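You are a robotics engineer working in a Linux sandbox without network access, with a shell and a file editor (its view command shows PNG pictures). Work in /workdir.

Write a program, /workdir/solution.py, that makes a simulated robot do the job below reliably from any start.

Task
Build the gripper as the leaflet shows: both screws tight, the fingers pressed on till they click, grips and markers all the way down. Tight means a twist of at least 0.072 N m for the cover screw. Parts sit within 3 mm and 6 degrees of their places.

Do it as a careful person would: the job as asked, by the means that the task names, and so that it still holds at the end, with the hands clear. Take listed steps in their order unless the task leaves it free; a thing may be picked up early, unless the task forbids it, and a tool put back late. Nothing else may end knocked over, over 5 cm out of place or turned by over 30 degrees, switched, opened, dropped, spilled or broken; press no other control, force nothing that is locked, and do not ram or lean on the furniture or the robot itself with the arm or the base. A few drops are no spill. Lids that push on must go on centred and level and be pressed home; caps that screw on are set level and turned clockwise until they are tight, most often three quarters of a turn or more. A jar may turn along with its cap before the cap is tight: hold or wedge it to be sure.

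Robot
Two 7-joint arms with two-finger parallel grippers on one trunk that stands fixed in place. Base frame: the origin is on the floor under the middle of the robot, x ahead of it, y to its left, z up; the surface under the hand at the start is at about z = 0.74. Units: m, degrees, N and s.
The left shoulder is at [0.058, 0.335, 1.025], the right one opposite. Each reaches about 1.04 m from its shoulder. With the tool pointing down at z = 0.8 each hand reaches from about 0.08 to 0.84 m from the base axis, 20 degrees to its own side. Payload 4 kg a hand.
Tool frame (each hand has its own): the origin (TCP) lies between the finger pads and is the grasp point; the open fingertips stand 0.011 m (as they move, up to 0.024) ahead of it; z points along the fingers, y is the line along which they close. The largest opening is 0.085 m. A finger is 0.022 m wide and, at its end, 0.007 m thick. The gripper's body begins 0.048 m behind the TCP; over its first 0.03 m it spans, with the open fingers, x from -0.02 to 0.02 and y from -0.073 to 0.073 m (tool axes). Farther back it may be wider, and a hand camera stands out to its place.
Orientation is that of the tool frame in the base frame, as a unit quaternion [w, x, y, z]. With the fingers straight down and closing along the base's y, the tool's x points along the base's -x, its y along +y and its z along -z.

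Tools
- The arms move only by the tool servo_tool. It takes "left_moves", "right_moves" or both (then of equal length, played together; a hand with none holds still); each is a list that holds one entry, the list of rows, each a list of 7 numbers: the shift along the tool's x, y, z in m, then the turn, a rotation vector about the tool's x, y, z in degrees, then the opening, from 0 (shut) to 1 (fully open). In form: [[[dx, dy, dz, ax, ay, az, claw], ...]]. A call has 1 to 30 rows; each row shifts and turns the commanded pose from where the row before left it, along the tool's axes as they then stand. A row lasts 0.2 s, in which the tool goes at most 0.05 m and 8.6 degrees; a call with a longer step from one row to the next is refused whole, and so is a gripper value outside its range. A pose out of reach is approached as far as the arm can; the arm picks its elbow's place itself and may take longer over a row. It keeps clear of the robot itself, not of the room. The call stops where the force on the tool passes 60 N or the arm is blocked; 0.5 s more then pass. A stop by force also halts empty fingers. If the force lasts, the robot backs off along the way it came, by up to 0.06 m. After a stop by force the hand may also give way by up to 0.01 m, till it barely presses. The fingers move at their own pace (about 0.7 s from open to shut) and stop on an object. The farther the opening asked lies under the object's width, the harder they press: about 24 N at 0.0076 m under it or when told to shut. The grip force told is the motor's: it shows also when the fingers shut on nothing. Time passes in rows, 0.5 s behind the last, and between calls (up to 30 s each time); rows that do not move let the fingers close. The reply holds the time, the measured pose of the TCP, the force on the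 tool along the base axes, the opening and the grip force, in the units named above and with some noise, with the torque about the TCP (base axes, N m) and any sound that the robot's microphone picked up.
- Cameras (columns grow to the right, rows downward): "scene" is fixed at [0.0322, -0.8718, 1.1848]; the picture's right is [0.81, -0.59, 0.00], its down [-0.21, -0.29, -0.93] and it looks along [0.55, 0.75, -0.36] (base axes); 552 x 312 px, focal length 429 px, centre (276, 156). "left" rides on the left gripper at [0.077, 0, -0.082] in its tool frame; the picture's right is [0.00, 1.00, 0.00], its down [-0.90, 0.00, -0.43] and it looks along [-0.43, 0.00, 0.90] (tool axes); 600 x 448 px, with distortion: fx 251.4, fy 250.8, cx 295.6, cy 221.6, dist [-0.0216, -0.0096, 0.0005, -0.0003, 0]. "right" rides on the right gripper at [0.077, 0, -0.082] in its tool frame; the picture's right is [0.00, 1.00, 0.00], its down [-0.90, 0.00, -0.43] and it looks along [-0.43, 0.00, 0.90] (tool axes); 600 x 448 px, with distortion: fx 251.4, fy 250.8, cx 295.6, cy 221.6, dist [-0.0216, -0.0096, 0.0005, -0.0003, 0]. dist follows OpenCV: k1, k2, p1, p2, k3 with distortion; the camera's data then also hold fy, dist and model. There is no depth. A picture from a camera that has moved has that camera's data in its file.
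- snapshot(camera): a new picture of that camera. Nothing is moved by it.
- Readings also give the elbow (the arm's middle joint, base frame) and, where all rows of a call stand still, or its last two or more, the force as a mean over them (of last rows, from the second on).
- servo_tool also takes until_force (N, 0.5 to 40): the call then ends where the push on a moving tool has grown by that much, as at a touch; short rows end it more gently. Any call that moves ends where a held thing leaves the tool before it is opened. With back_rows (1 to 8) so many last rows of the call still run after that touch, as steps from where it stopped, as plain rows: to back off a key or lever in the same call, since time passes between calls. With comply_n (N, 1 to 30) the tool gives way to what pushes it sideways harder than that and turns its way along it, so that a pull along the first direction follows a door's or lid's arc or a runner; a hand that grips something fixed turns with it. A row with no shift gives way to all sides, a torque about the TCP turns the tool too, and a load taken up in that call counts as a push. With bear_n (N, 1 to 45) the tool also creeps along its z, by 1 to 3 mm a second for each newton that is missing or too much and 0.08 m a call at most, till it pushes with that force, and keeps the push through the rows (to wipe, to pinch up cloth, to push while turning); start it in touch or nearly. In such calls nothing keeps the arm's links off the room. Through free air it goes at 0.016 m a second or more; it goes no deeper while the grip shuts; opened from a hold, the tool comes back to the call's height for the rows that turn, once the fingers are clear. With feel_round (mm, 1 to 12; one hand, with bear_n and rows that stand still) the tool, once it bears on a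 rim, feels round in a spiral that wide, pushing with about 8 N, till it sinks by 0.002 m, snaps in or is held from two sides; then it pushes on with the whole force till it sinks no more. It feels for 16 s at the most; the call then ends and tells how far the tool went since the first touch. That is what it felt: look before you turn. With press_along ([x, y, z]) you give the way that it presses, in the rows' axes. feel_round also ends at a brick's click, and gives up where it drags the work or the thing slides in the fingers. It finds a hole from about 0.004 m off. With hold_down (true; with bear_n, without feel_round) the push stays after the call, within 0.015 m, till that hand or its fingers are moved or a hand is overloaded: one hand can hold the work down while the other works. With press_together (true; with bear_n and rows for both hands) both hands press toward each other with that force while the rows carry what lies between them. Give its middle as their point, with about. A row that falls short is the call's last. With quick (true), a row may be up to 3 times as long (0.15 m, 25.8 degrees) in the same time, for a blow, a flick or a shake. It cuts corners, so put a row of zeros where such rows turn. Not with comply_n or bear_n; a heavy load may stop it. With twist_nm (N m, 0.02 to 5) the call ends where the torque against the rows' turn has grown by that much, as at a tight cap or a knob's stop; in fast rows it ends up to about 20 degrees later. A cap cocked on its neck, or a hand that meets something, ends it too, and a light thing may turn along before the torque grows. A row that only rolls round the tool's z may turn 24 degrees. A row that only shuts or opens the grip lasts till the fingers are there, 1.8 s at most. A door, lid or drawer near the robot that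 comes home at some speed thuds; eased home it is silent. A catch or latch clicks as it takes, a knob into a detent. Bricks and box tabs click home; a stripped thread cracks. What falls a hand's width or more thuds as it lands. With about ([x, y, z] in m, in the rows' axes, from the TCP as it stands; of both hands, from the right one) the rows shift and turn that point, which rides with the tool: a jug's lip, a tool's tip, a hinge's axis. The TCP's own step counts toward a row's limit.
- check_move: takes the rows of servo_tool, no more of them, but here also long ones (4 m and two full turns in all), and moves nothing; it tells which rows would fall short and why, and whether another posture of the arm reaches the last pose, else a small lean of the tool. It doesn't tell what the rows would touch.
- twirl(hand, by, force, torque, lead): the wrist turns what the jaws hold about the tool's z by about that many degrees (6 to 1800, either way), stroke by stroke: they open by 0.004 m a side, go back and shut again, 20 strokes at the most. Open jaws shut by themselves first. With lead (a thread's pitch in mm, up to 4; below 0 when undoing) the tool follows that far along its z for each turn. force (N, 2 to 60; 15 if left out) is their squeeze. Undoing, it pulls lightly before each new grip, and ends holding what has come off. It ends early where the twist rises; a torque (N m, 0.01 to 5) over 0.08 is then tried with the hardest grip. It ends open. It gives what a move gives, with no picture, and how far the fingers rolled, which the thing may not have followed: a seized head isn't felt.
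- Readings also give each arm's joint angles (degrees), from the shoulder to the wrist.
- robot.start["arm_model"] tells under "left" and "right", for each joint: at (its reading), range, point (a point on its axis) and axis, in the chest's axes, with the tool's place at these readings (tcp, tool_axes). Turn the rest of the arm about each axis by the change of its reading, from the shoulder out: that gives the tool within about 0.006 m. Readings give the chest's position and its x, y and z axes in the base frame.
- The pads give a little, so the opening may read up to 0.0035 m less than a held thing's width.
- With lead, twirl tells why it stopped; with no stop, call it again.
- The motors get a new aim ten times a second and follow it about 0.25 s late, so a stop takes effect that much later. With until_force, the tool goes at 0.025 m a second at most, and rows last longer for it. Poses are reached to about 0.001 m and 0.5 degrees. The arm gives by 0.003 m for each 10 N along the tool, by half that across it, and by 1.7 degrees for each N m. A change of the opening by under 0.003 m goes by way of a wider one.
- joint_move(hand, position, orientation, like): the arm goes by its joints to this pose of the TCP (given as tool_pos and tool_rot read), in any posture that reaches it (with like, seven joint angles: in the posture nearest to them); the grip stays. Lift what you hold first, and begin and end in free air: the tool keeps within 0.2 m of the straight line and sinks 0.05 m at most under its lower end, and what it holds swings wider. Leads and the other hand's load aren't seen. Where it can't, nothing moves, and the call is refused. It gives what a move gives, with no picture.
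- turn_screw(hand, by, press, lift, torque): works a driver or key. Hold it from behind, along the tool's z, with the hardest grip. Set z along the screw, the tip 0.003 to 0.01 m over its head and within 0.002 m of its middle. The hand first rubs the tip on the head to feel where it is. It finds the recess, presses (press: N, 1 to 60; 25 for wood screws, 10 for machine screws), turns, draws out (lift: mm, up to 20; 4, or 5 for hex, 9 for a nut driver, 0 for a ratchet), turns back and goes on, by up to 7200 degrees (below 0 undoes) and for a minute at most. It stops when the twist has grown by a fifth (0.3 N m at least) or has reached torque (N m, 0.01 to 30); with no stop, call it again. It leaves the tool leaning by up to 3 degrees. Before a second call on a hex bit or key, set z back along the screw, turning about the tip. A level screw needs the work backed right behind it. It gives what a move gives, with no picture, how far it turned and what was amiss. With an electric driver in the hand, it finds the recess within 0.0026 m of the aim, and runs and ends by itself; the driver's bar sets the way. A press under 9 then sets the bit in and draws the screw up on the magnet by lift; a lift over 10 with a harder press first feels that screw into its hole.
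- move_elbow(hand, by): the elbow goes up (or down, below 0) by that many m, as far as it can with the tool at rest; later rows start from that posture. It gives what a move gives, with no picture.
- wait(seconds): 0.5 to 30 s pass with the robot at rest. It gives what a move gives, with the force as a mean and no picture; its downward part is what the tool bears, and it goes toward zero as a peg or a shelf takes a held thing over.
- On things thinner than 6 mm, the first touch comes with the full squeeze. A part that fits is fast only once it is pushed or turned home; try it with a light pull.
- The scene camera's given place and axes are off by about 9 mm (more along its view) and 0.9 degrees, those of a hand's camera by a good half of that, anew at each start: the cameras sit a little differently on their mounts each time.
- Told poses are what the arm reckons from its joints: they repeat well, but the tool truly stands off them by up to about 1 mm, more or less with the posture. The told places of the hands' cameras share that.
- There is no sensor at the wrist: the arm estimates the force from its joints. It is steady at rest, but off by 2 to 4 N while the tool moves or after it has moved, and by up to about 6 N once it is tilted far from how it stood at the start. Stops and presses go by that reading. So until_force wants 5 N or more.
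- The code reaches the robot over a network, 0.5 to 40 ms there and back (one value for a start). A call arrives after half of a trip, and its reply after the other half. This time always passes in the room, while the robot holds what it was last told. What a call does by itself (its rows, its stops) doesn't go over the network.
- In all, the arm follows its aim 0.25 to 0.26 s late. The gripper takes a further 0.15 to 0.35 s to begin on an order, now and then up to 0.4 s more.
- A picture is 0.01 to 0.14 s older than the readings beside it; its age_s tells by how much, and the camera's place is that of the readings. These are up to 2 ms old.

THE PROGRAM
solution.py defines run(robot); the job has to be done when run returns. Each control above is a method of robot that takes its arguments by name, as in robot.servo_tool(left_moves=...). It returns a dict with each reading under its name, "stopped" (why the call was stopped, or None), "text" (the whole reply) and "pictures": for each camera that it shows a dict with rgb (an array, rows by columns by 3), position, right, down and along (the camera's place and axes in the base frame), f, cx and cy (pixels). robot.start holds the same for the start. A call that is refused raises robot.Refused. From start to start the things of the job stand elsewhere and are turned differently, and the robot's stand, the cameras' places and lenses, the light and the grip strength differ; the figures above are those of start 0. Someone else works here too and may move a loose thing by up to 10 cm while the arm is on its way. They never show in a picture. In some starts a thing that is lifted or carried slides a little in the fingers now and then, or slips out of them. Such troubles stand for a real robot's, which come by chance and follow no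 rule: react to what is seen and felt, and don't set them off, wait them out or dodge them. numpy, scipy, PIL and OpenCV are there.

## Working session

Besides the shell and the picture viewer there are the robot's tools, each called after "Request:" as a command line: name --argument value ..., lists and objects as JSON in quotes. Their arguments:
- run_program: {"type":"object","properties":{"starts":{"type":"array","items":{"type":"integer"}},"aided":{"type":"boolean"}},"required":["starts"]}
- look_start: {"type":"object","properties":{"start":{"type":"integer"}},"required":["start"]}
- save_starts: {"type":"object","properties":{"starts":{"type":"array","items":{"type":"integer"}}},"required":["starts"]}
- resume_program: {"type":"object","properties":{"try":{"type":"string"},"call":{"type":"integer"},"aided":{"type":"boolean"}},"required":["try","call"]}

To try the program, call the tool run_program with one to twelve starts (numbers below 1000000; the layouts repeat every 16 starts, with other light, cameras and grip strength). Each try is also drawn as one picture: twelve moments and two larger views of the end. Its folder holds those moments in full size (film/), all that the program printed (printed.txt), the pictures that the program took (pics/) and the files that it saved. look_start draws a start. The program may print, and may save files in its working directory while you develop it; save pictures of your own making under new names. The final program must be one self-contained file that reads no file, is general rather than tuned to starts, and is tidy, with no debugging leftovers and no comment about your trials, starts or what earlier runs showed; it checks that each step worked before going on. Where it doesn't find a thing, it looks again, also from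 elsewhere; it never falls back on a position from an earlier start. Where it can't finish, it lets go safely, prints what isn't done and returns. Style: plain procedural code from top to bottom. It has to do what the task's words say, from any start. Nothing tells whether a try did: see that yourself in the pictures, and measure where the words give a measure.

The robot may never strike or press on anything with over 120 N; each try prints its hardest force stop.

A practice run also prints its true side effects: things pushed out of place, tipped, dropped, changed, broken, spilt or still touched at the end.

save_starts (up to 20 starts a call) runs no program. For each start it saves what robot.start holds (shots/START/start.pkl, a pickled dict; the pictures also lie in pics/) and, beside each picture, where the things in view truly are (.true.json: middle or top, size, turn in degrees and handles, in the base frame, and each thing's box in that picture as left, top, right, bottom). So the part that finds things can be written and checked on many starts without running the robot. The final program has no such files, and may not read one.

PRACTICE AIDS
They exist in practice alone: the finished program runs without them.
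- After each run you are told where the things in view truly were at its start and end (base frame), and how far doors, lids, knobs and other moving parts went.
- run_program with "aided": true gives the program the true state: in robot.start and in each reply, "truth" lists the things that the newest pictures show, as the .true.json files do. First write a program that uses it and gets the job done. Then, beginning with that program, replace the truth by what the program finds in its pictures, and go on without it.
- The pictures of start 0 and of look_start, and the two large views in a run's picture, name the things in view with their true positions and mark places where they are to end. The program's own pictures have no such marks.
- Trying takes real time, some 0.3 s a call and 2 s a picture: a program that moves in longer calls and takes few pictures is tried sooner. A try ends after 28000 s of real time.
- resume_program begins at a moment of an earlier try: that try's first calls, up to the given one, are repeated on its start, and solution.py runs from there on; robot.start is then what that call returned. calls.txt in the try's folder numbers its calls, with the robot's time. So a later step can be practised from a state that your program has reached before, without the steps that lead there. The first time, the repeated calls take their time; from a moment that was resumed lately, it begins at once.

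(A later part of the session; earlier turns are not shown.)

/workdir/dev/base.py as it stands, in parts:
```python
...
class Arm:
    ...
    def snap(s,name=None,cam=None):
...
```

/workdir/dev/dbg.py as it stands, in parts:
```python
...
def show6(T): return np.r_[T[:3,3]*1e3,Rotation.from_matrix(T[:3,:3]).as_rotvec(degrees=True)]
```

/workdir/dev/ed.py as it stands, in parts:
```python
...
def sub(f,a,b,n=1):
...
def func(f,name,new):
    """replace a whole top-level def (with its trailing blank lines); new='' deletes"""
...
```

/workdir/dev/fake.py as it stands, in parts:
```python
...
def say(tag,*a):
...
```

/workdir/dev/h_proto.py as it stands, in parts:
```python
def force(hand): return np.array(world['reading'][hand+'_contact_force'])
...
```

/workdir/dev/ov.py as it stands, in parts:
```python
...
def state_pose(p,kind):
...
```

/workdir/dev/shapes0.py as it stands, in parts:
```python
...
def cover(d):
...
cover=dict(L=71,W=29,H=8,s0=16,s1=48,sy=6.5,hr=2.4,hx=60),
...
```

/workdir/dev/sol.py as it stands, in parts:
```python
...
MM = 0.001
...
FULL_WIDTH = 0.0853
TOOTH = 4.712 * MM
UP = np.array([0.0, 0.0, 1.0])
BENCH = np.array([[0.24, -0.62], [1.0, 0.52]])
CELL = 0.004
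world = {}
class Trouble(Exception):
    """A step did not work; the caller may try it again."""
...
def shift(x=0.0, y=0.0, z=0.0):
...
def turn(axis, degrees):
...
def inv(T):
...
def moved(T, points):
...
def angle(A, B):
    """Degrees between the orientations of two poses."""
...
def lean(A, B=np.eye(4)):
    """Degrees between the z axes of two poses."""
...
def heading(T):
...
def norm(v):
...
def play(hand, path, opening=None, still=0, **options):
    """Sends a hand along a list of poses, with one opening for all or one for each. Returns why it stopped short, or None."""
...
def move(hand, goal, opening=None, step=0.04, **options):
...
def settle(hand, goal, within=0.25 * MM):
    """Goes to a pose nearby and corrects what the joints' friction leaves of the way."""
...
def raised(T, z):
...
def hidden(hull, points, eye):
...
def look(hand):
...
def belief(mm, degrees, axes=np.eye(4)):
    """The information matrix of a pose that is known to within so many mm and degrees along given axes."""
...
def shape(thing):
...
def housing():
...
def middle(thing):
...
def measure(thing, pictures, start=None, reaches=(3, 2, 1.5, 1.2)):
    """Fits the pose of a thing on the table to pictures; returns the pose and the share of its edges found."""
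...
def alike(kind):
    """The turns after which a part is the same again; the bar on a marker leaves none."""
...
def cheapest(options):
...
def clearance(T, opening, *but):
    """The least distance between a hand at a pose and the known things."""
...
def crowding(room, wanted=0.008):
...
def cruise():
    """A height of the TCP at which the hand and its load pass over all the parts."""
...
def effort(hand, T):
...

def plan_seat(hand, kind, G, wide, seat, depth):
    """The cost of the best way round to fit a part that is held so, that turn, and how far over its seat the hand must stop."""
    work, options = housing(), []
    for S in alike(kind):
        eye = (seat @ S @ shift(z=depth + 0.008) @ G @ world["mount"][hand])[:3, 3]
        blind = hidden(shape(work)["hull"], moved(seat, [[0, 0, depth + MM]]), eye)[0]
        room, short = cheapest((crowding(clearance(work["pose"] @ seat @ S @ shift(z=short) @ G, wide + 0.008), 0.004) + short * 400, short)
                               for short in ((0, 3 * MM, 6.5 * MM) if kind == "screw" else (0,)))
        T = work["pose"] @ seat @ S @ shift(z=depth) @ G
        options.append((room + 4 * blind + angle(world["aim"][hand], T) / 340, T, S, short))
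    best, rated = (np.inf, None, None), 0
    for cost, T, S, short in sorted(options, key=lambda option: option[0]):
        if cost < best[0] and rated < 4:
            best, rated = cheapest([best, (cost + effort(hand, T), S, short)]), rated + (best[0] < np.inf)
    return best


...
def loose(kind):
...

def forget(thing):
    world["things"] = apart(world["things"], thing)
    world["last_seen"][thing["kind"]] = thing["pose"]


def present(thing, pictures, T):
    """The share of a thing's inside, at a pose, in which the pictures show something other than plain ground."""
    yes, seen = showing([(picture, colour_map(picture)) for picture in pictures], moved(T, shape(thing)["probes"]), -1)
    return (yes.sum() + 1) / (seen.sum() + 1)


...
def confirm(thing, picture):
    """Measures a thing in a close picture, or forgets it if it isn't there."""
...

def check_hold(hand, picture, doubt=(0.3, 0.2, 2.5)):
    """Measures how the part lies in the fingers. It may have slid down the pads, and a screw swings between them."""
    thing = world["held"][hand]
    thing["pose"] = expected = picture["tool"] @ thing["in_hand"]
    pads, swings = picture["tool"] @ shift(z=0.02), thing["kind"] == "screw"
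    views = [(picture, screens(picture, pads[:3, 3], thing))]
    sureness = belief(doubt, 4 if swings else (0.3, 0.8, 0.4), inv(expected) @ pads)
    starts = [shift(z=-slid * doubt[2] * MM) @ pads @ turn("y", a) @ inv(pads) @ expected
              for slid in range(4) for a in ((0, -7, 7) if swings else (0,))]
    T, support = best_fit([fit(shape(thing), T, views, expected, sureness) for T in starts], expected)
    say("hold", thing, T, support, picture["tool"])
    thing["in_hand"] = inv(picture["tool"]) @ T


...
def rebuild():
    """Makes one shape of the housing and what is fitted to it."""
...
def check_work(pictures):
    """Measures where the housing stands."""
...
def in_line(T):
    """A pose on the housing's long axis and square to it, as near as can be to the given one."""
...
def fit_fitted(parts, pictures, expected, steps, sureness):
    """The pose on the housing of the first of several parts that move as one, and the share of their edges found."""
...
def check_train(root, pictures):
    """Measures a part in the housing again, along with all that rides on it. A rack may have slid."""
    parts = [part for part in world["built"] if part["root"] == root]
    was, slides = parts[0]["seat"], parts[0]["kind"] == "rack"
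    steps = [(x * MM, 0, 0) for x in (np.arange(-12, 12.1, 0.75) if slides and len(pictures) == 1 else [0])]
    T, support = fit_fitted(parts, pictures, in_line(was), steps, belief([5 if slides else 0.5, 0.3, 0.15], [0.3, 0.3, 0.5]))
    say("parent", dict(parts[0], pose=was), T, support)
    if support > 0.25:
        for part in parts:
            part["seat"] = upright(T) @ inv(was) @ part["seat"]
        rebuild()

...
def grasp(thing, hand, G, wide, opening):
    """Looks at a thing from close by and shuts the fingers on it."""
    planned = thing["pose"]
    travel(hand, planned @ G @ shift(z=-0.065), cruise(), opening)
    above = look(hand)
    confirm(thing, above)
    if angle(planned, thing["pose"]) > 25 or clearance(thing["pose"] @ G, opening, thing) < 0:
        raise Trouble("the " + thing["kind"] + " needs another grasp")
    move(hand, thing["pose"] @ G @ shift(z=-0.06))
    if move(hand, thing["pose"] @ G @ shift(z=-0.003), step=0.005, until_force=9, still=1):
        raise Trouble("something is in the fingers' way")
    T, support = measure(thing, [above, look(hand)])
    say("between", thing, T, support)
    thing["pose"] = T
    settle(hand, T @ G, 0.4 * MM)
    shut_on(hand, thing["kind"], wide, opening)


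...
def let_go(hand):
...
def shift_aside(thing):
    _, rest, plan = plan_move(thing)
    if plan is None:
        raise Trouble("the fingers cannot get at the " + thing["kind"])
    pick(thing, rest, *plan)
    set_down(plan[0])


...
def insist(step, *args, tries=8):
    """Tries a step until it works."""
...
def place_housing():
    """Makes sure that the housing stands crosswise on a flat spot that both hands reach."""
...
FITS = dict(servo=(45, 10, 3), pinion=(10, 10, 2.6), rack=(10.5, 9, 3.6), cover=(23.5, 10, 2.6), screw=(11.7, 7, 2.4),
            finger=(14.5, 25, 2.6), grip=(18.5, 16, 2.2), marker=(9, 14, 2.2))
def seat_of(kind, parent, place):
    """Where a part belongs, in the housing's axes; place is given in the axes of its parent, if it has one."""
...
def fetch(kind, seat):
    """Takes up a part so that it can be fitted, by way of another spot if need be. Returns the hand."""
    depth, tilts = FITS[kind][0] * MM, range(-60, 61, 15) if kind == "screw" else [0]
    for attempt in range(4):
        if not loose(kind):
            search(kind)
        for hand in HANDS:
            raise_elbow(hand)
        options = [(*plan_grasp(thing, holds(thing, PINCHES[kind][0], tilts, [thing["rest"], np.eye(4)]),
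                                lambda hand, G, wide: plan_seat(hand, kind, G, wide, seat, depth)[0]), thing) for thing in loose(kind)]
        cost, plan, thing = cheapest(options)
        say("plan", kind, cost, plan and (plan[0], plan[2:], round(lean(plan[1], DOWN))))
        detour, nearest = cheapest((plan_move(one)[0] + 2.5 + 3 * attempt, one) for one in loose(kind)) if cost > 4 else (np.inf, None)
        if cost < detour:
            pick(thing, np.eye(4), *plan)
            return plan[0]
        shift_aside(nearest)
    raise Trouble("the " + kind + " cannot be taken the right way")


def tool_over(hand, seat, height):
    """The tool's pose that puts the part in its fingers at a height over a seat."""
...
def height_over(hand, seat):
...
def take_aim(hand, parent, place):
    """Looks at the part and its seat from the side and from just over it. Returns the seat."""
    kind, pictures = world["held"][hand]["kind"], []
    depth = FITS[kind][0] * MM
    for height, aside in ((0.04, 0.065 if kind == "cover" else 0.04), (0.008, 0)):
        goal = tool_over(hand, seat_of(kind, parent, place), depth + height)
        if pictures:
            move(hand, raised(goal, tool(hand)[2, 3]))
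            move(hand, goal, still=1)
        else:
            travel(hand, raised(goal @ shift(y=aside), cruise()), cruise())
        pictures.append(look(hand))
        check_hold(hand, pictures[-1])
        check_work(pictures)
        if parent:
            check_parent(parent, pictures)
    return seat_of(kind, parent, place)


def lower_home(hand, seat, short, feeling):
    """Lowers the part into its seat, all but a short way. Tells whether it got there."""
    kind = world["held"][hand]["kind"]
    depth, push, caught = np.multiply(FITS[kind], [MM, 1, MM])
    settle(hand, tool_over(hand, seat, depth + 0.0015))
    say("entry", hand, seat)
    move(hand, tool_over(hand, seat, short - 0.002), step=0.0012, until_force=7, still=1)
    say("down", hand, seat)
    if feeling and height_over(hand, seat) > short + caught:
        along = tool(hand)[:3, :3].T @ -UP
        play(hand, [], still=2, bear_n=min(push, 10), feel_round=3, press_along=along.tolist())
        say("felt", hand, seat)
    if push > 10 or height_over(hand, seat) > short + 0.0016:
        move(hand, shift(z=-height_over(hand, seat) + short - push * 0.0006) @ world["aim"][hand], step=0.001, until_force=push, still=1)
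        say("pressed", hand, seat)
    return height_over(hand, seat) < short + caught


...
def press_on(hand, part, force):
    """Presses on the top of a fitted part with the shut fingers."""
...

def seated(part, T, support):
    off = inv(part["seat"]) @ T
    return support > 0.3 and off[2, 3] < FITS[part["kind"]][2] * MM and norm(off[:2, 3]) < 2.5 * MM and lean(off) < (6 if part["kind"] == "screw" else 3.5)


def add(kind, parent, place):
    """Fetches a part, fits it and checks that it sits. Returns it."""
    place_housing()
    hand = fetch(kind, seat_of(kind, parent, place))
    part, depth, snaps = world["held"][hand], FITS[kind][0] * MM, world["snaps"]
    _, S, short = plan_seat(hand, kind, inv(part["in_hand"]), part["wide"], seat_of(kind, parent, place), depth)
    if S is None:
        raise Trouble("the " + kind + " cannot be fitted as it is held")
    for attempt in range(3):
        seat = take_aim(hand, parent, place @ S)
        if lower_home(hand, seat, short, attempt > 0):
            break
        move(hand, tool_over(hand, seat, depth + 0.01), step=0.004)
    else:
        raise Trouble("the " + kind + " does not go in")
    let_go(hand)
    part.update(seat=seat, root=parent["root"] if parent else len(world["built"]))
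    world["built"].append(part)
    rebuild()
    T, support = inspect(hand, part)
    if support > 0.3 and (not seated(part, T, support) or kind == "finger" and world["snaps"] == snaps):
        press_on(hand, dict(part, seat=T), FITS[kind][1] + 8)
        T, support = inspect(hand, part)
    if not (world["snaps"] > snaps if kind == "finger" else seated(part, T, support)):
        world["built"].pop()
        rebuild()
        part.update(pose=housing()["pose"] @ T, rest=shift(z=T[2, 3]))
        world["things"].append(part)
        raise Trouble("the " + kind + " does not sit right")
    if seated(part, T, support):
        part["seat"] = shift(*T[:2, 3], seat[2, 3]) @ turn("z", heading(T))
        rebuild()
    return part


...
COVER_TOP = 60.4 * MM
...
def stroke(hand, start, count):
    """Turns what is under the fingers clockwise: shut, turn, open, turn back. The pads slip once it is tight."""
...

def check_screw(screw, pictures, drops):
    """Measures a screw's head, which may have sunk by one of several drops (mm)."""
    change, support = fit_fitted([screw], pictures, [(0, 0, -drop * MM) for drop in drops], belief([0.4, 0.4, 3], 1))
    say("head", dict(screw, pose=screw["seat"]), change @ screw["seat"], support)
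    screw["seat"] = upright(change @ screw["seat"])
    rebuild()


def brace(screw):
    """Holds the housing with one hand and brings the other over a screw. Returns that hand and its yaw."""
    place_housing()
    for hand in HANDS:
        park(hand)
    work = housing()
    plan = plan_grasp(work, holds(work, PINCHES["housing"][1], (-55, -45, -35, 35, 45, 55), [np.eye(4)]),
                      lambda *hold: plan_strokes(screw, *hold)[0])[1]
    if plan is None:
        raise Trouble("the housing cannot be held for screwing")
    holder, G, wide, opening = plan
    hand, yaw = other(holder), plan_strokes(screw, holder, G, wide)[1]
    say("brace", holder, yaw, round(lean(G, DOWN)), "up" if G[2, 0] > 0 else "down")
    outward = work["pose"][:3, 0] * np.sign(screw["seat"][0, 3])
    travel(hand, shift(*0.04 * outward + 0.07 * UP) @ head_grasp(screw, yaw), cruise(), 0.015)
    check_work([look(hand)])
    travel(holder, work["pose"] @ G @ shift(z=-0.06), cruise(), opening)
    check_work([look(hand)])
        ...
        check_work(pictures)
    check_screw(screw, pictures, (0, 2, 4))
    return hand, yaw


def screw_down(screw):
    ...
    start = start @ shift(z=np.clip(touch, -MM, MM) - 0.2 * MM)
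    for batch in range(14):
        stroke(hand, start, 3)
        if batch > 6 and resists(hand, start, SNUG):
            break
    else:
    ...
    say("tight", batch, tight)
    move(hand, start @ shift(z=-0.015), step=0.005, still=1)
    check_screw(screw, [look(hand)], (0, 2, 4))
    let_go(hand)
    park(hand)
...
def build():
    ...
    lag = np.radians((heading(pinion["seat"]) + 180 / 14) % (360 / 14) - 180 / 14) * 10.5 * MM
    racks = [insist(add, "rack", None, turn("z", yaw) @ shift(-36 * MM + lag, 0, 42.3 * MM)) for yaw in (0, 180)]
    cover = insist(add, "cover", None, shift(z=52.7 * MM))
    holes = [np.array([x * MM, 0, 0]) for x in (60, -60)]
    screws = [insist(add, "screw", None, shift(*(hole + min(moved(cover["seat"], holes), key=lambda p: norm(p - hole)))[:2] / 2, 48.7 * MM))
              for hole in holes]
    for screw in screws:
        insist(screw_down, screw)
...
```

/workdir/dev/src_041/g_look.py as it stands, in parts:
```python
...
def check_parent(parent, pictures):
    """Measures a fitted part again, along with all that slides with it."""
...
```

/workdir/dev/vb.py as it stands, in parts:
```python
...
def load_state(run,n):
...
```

View /workdir/v/s6.png

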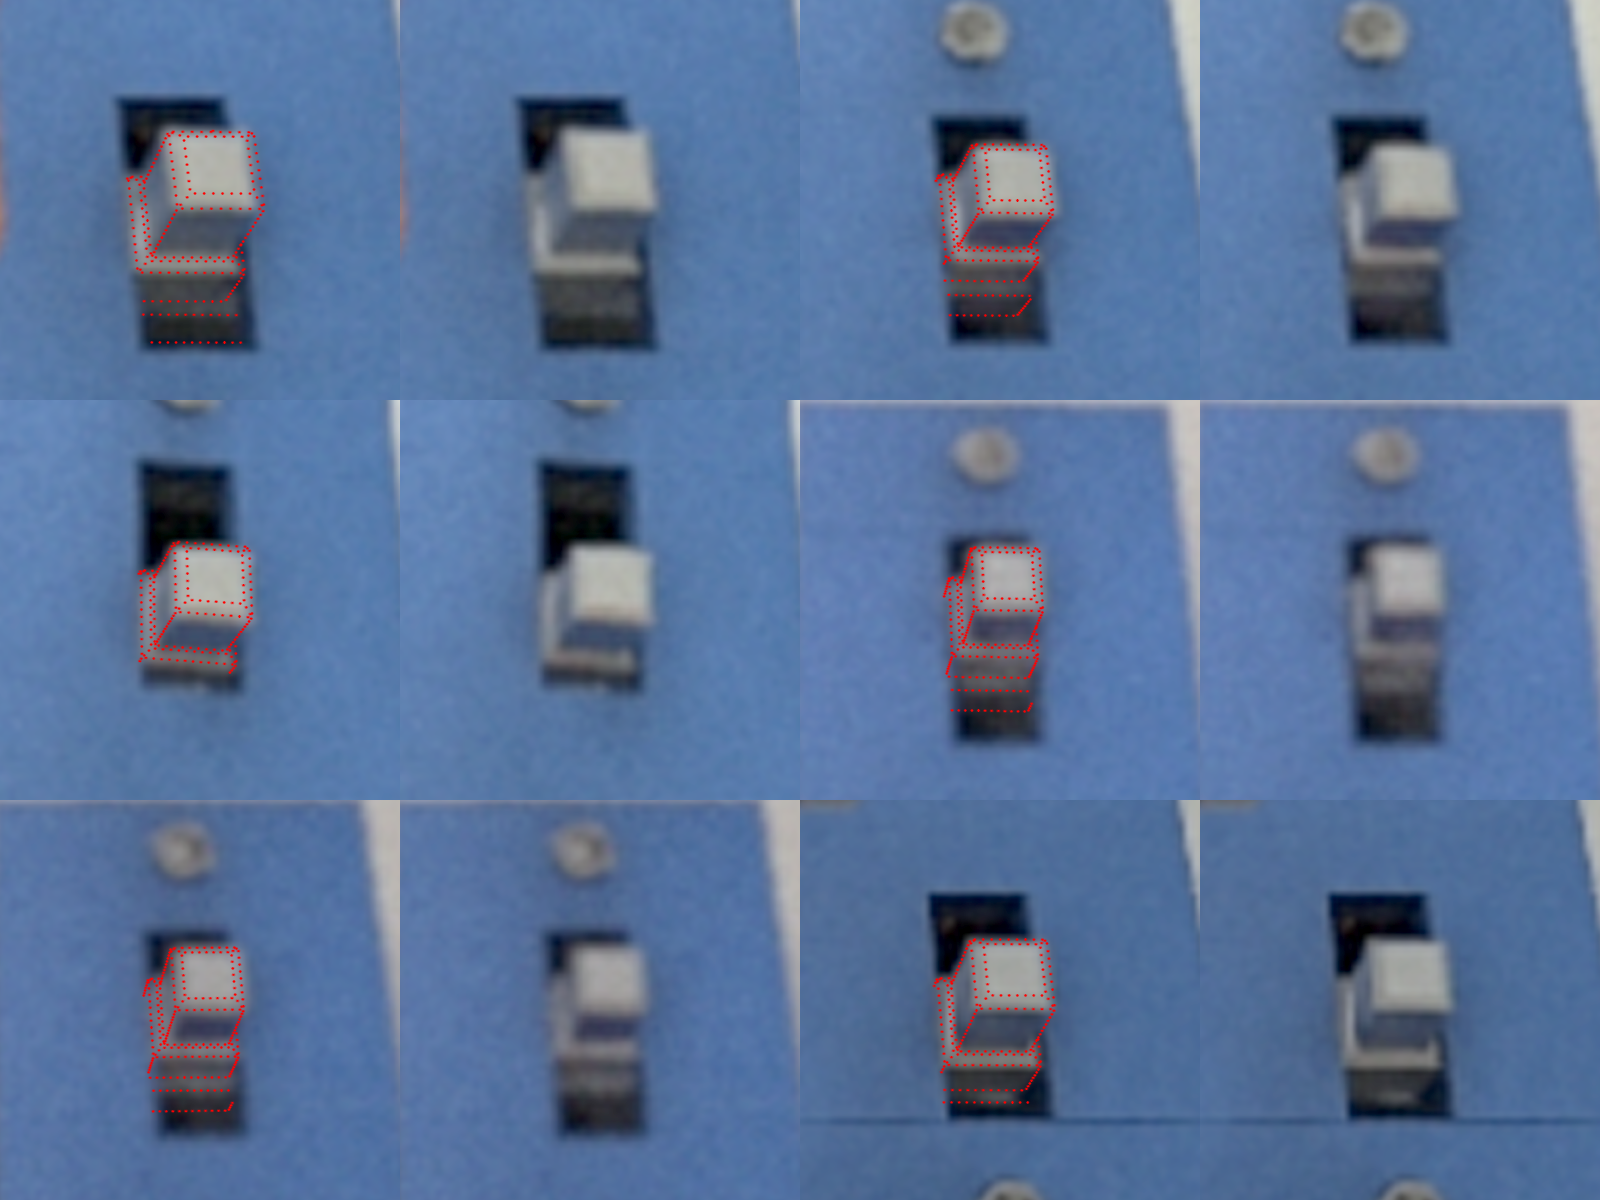

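```bash
cd /workdir/dev; python - <<'E'
from ed import *
sub('g_look.py','''    steps = [(x * MM, 0, 0) for x in (np.arange(-12, 12.1, 0.75) if slides and len(pictures) == 1 else [0])]
    T, support = fit_fitted(parts, pictures, in_line(was), steps, belief([5 if slides else 0.5, 0.3, 0.15], [0.3, 0.3, 0.5]))''',
'''    steps = [(x * MM, 0, 0) for x in (np.arange(-12, 12.1, 0.75) if slides and len(pictures) <= len(parts) else [0])]
    T, support = fit_fitted(parts, pictures, in_line(was), steps, belief([5 if slides else 1, 0.3, 0.15], [0.3, 0.3, 0.5]))''')
sub('g_look.py','''def present(''','''def doubt(thing):
    """Forgets a thing, and notes that it is not worth going there for it again."""
    forget(thing)
    world["doubts"].append((thing["kind"], middle(thing)))


def present(''')
sub('g_look.py','''        forget(thing)
        world["doubts"].append((thing["kind"], middle(thing)))
        raise''','''        doubt(thing)
        raise''')
sub('g_look.py','picture, doubt=(0.3, 0.2, 2.5))','picture, slack=(0.3, 0.2, 2.5))')
sub('g_look.py','belief(doubt, 4','belief(slack, 4')
sub('g_look.py','doubt[2]','slack[2]')
func('f_plan.py','plan_seat','''
def plan_seat(hand, kind, G, wide, seat, depth):
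    """The cost of the best way round to fit a part that is held so, and that turn."""
    work, options = housing(), []
    for S in alike(kind):
        eye = (seat @ S @ shift(z=depth + 0.008) @ G @ world["mount"][hand])[:3, 3]
        blind = hidden(shape(work)["hull"], moved(seat, [[0, 0, depth + MM]]), eye)[0]
        room = crowding(clearance(work["pose"] @ seat @ S @ G, wide + 0.008), 0.004)
        T = work["pose"] @ seat @ S @ shift(z=depth) @ G
        options.append((room + 4 * blind + angle(world["aim"][hand], T) / 340, T, S))
    best, rated = (np.inf, None), 0
    for cost, T, S in sorted(options, key=lambda option: option[0]):
        if cost < best[0] and rated < 4:
            best, rated = cheapest([best, (cost + effort(hand, T), S)]), rated + (best[0] < np.inf)
    return best
''')
f='h_work.py'
sub(f,'''    T, support = measure(thing, [above, look(hand)])
    say("between", thing, T, support)
''','''    between_pads = look(hand)
    T, support = measure(thing, [above, between_pads])
    say("between", thing, T, support)
    if present(thing, [between_pads], T) < 0.5:
        forget(thing)
        raise Trouble("the " + thing["kind"] + " has been moved")
''')
sub(f,'''    if plan is None:
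        raise Trouble("the fingers cannot get at''','''    if plan is None:
        doubt(thing)
        raise Trouble("the fingers cannot get at''')
sub(f,'''    depth, tilts = FITS[kind][0] * MM, range(-60, 61, 15) if kind == "screw" else [0]
''','''    depth = FITS[kind][0] * MM
    tilts, sunk = (range(-60, 61, 15), shift(z=-depth)) if kind == "screw" else ([0], np.eye(4))
''')
sub(f,'[thing["rest"], np.eye(4)]),\n','[thing["rest"], sunk]),\n')
sub(f,'''            check_parent(parent, pictures)''','''            check_train(parent["root"], pictures)''')
func(f,'lower_home','''
def sink(hand, seat, height, force):
    """Lowers the part to a height over its seat, or until it bears with a force. Returns the height that it got to."""
    goal = tool_over(hand, seat, height)
    if force > 7:
        goal = shift(z=goal[2, 3] - world["aim"][hand][2, 3]) @ world["aim"][hand]
    move(hand, goal, step=0.0011, until_force=force, still=1)
    say("down", hand, seat)
    return height_over(hand, seat)


def lower_home(hand, seat, feeling):
    """Lowers the part into its seat and presses it home, feeling round for the way in if need be. Tells whether it got there."""
    kind, snaps = world["held"][hand]["kind"], world["snaps"]
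    depth, push, caught = np.multiply(FITS[kind], [MM, 1, MM])
    settle(hand, tool_over(hand, seat, depth + 0.0015))
    say("entry", hand, seat)
    if sink(hand, seat, -0.002, 7) > 0.0016 or push > 10:
        sink(hand, seat, -push * 0.0006, push)
    if (feeling or push > 10) and height_over(hand, seat) > caught and world["snaps"] == snaps:
        play(hand, [], still=2, bear_n=min(push, 10), feel_round=2.5)
        say("felt", hand, seat)
        sink(hand, seat, -push * 0.0006, push)
    return height_over(hand, seat) < caught or kind == "finger" and world["snaps"] > snaps


def peck(hand, seat, rim):
    """Tries spots round a seat until the screw's tip sinks under a rim's height. Returns that spot, or None."""
    for k, radius in enumerate([0] + [0.7] * 5 + [1.3] * 8):
        spot = shift(radius * MM * np.cos(2.5 * k), radius * MM * np.sin(2.5 * k)) @ seat
        move(hand, shift(z=rim + 0.0018 - height_over(hand, seat)) @ world["aim"][hand])
        settle(hand, tool_over(hand, spot, rim + 0.0018), 0.35 * MM)
        say("entry", hand, seat)
        if sink(hand, spot, -0.002, 7) < rim - 0.0018:
            return spot
    return None


def thread_in(hand, seat):
    """Touches the cover to learn where the screw's tip is, then finds the cover's hole and the housing's. Tells whether it did."""
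    screw, top, beside = world["held"][hand], FITS["screw"][0] * MM, shift(y=0.0055) @ seat
    move(hand, tool_over(hand, beside, top + 0.005), still=1)
    error = sink(hand, beside, top - 0.005, 7) - top
    if abs(error) > 0.004:
        return False
    screw["in_hand"] = screw["in_hand"] @ shift(z=-error)
    check_hold(hand, look(hand), (1.2, 0.2, 0.1))
    spot = peck(hand, seat, top)
    if spot is None or height_over(hand, seat) < 0.002:
        return spot is not None
    return peck(hand, shift(*over_hole(seat)[:3, 3] - seat[:3, 3]) @ spot, 0.0038) is not None


def over_hole(seat):
    """A screw's seat, put over the nearer of the housing's holes."""
    return shift(np.sign(seat[0, 3]) * 0.06, 0, seat[2, 3])


def centre_jaw(hand, root):
    """Slides a jaw to its place by the part of it that is still between the fingers."""
    rack = world["built"][root]
    for _ in range(4):
        pictures = [look(hand)]
        check_work(pictures)
        check_train(root, pictures)
        error = np.sign(rack["seat"][0, 3]) * JAW - rack["seat"][0, 3]
        if abs(error) < 0.5 * MM:
            break
        move(hand, shift(*housing()["pose"][:3, 0] * error) @ world["aim"][hand], step=0.001, until_force=7, still=1)
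''')
func(f,'inspect','''
def inspect(hand, part, rides):
    """Looks at a fitted part from two sides. Returns the pose that it has on the housing, and how well that fits."""
    start, pictures = world["aim"][hand], []
    for goal in (start @ shift(z=-0.02), raised(start @ shift(y=-0.035), cruise())):
        move(hand, goal, still=1)
        pictures.append(look(hand))
    check_work(pictures)
    if rides:
        check_train(part["root"], pictures)
    slack = 0.7 if rides else 1.5
    T, support = fit_fitted([part], pictures, part["seat"], [(0, 0, z * MM) for z in (0, 3, 6)], belief([slack, slack, 3], [1.5, 1.5, 3]))
    say("inspect", dict(part, pose=part["seat"]), T, support)
    return T, support
''')
func(f,'seated','''
def seated(part, T, support):
    off = inv(part["seat"]) @ T
    return support > 0.3 and off[2, 3] < FITS[part["kind"]][2] * MM and norm(off[:2, 3]) < 2.5 * MM and lean(off) < 3.5


def check_fit(hand, part, snaps):
    """Makes sure that a part sits, pressing on it if need be; a finger sits once there has been another snap."""
    kind, rides = part["kind"], world["built"][part["root"]]["kind"] == "rack" != part["kind"]
    T, support = inspect(hand, part, rides)
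    if support > 0.3 and (world["snaps"] == snaps if kind == "finger" else not seated(part, T, support)):
        press_on(hand, dict(part, seat=T), FITS[kind][1] + 8)
        T, support = inspect(hand, part, rides)
    if not (world["snaps"] > snaps if kind == "finger" else seated(part, T, support)):
        world["built"].pop()
        rebuild()
        part.update(pose=housing()["pose"] @ T, rest=shift(z=T[2, 3]))
        world["things"].append(part)
        raise Trouble("the " + kind + " does not sit right")
    if not rides:
        part["seat"] = shift(*T[:2, 3], part["seat"][2, 3]) @ turn("z", heading(T))
        rebuild()
''')
func(f,'add','''
def add(kind, parent, place):
    """Fetches a part, fits it and checks that it sits. Returns it."""
    place_housing()
    hand = fetch(kind, seat_of(kind, parent, place))
    part, depth = world["held"][hand], FITS[kind][0] * MM
    S = plan_seat(hand, kind, inv(part["in_hand"]), part["wide"], seat_of(kind, parent, place), depth)[1]
    if S is None:
        raise Trouble("the " + kind + " cannot be fitted as it is held")
    for attempt in range(3):
        seat, snaps = take_aim(hand, parent, place @ S), world["snaps"]
        if thread_in(hand, seat) if kind == "screw" else lower_home(hand, seat, attempt > 0):
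            break
        move(hand, shift(z=depth + 0.01 - height_over(hand, seat)) @ world["aim"][hand], step=0.004)
    else:
        raise Trouble("the " + kind + " does not go in")
    world["held"][hand], rides = None, parent and kind != "screw"
    part.update(seat=over_hole(seat) if kind == "screw" else seat, root=parent["root"] if rides else len(world["built"]))
    world["built"].append(part)
    rebuild()
    if kind == "marker":
        centre_jaw(hand, part["root"])
    let_go(hand)
    if kind != "screw":
        check_fit(hand, part, snaps)
    return part
''')
func(f,'check_screw','')
sub(f,'''    check_screw(screw, pictures, (0, 2, 4))
''','')
sub(f,'''    move(hand, start @ shift(z=-0.015), step=0.005, still=1)
    check_screw(screw, [look(hand)], (0, 2, 4))
''','''    screw["seat"][2, 3] = COVER_TOP - 15.7 * MM
    rebuild()
''')
sub(f,'''    for batch in range(14):
        stroke(hand, start, 3)
        if batch > 6 and''','''    for batch in range(15):
        stroke(hand, start, 3)
        if batch > 7 and''')
sub(f,'''    stroke(hand, start, 3)
    tight''','''    stroke(hand, start, 2)
    tight''')
sub('a_geom.py','TOOTH = 4.712 * MM\n','TOOTH = 4.712 * MM\nJAW = 36 * MM\n')
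sub('z_run.py','shift(-36 * MM + lag,','shift(lag - JAW,')
sub('z_run.py','''    holes = [np.array([x * MM, 0, 0]) for x in (60, -60)]
    screws = [insist(add, "screw", None, shift(*(hole + min(moved(cover["seat"], holes), key=lambda p: norm(p - hole)))[:2] / 2, 48.7 * MM))
              for hole in holes]
''','''    screws = [insist(add, "screw", cover, shift(x * MM, 0, -4 * MM)) for x in (60, -60)]
''')
E
cd ..; python build.py h_base; cat dev/fake.py; cd dev; cat > s7.py <<'E'
from vb import *
import sol
sol.say=lambda *a: print(a[0],a[1]['kind'],show6(a[2]).round(1),a[3]) if isinstance(a[1],dict) else print(a)
world['doubts']=[]; world['last_seen']={}
for run,n in (('041_start4',280),('041_start4',229),('041_start0',216),('041_start0',262),('041_start3',195),('041_start3',225),('041_start2',215),('041_start2',260)):
    p=load_state(run,n); T=state_pose(p,'screw'); th=min(loose('screw'),key=lambda t:norm(t['pose'][:3,3]-p['tool'][:3,3]))
    try: confirm(th,p)
    except Trouble as e: print(e)
    print('   present',present(th,[p],th['pose']),[t['centre'] for t in p['truth'] if t['name']=='cover screw'])
for run in ('041_start4','041_start0','041_start3','041_start2'):
  import re
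  for n,k in re.findall(r'(\d+) between (\w+)',open('/workdir/runs/%s/log.txt'%run).read()):
    p=load_state(run,int(n)); th=min(loose(k),key=lambda t:norm(t['pose'][:3,3]-p['tool'][:3,3])); print(k,'%.2f'%present(th,[p],th['pose']),end='; ')
  print()
E
python s7.py
```

```text
1827 lines
from dbg import *
import traceback
class Kin:
    class Refused(Exception): pass
    def __init__(s,st): s.start=st; s.r=dict(st); s.r['text']=''; s.r['stopped']=None; s.t=0; s.wide=0; s.T={}
    def put(s,h,T):
        q=Rotation.from_matrix(T[:3,:3]).as_quat(); s.r[h+'_tool_rot']=[q[3],*q[:3]]; s.r[h+'_tool_pos']=T[:3,3]
    def servo_tool(s,**kw):
        h='left' if 'left_moves' in kw else 'right'; rows=kw[h+'_moves'][0]; T=tool(h); path=[]; assert 1<=len(rows)<=30
        for r in rows:
            assert norm(np.array(r[:3]))<=.05 and (norm(np.array(r[3:6]))<=8.6 or (norm(np.array(r[:5]))<1e-6 and abs(r[5])<=24)),r
            T=T@twist(np.array(r[:6])*np.repeat([1,np.pi/180],3)); path.append(T)
        q,aw=follow(h,joints(h),path)
        if aw==np.inf: print('   fake: awkward inf',h,q.round())
        s.r[h+'_joint angles']=q; s.put(h,T); s.t+=.2*len(rows)+.5
        s.r[h+'_gripper_width']=max(rows[-1][6]*FULL_WIDTH,s.wide if rows[-1][6]==0 and not world['held'][h] else world['held'][h]['wide'] if world['held'][h] else 0)
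        s.r['text']='heard: snap' if 'until_force' in kw else ''; s.r['t']=s.t
        return dict(s.r)
    def move_elbow(s,hand,by):
        q=joints(hand); T0=tool(hand)
        for _ in range(200):
            T,axes,points=forward(hand,q); J=np.r_[np.cross(axes,T[:3,3]-points).T,axes.T]; n=np.linalg.svd(J)[2][-1]
            z=lambda q:forward(hand,q)[2][3,2]
            n=n*np.sign(z(q+n)-z(q-n)); q2=follow(hand,q+2*n,[T0])[0]
            if z(q2)<=z(q)+1e-5 or (np.abs(q2)>world['arm'][hand]['range'][:,1]-2).any(): break
            q=q2
        s.r[hand+'_joint angles']=q; s.t+=1.5; return dict(s.r,text='')
    def twirl(s,**kw): return dict(s.r,text='')
def say(tag,*a):
    if tag=='TROUBLE': a=(a[0],' '.join(f.name for f in traceback.extract_tb(sys.exc_info()[2]))[7:]); assert sum(o[:2]=='T:' for o in OUT)<2
    if tag in('plan','TROUBLE','brace','recover') and not(tag=='plan' and a[1]<3 and not a[2][2]): OUT.append(tag[0]+':'+(' '.join([a[0][:4],'%.1f'%a[1],a[2][0][0]+('%d'%a[2][2] if a[2][2] else '') if a[2] else '-']) if tag=='plan' else str(a)))
    if tag=='set_down': OUT.append('SET %s %s'%(a[0]['kind'],np.round(a[1][:2,3],2)))
sol.say=say
_shut=sol.shut_on
def shut_on(hand,kind,wide,opening): world['robot'].wide=wide; _shut(hand,kind,wide,opening)
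sol.shut_on=shut_on
_grasp=sol.grasp
def grasp(thing,hand,G,wide,opening):
    world['robot'].wide=wide
    if lean(thing['pose']@G,DOWN)>8: OUT.append('tilt%d'%lean(thing['pose']@G,DOWN))
    _grasp(thing,hand,G,wide,opening)
sol.grasp=grasp; sol.look=lambda h:None
for n in 'confirm check_hold check_work check_parent survey'.split(): setattr(sol,n,lambda *a:None)
sol.measure=lambda th,*a:(th['pose'],1); sol.fit_fitted=lambda *a:(np.eye(4),1)
if __name__=='__main__':
  for s in map(int,sys.argv[1:]):
    OUT=[]; d=pickle.load(open(glob.glob(f'/workdir/runs/0[01][90]_start{s}/survey.pkl')[0],'rb')); k=Kin(d['start']); setup(k); del d
    world['things']=pickle.load(open(f'found{s}.pkl','rb')); world['flat']=pickle.load(open(f'site{s}.pkl','rb'))[0]; t0=time.time()
    try: build()
    except Exception as e: OUT.append('FAILED '+repr(e)+' '.join(f.name for f in traceback.extract_tb(e.__traceback__)))
    print(s,'%.0fs sim %.0f'%(time.time()-t0,k.t),'|'.join(OUT),flush=True)
confirm screw [ 583.4 -220.6  738.9    0.2   -0.3   -0.3] 0.34159955
the screw is not where it was
   present 1.0 [[0.582, -0.221, 0.75], [0.38, 0.111, 0.8]]
confirm screw [ 554.9 -360.9  739.     0.8    0.9    8.4] 0.57041174
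   present 1.0 [[0.582, -0.221, 0.75], [0.554, -0.361, 0.75]]
confirm screw [ 570.3 -145.6  739.     0.2    0.6   -7.5] 0.6784963
   present 1.0 [[0.592, -0.263, 0.75], [0.572, -0.146, 0.75]]
confirm screw [ 591.6 -262.9  738.9    0.1    0.6   -8.3] 0.64707005
   present 1.0 [[0.592, -0.263, 0.75], [0.33, 0.03, 0.8]]
confirm screw [539.7 -16.2 739.    0.1  -0.1   6.6] 0.49679098
   present 1.0 [[0.54, -0.014, 0.75], [0.674, -0.036, 0.75]]
confirm screw [673.8 -35.8 738.9   0.7   0.6  11.5] 0.6017364
   present 1.0 [[0.329, -0.01, 0.797], [0.674, -0.036, 0.75]]
confirm screw [ 480.5 -109.   739.    -1.1    1.9   16. ] 0.841458
   present 1.0 [[0.598, 0.032, 0.75], [0.48, -0.11, 0.75]]
confirm screw [598.4  32.6 738.9   1.7  -0.6  -7.5] 0.6250468
   present 1.0 [[0.598, 0.032, 0.75], [0.36, -0.071, 0.8]]
housing 1.00; servo 1.00; pinion 1.00; rack 0.08; rack 1.00; rack 1.00; cover 0.46; screw 1.00; screw 1.00; 
housing 1.00; servo 1.00; pinion 1.00; rack 1.00; rack 1.00; rack 1.00; cover 1.00; screw 1.00; screw 1.00; finger 1.00; finger 1.00; grip 1.00; grip 1.00; marker 1.00; marker 1.00; 
housing 1.00; servo 1.00; pinion 1.00; rack 1.00; rack 1.00; cover 1.00; screw 1.00; screw 1.00; finger 1.00; finger 1.00; finger 1.00; grip 1.00; grip 1.00; marker 1.00; marker 1.00; 
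housing 1.00; servo 1.00; pinion 1.00; rack 1.00; rack 1.00; cover 1.00; screw 1.00; screw 1.00; finger 1.00; finger 1.00; finger 1.00; finger 1.00; finger 1.00; 
```

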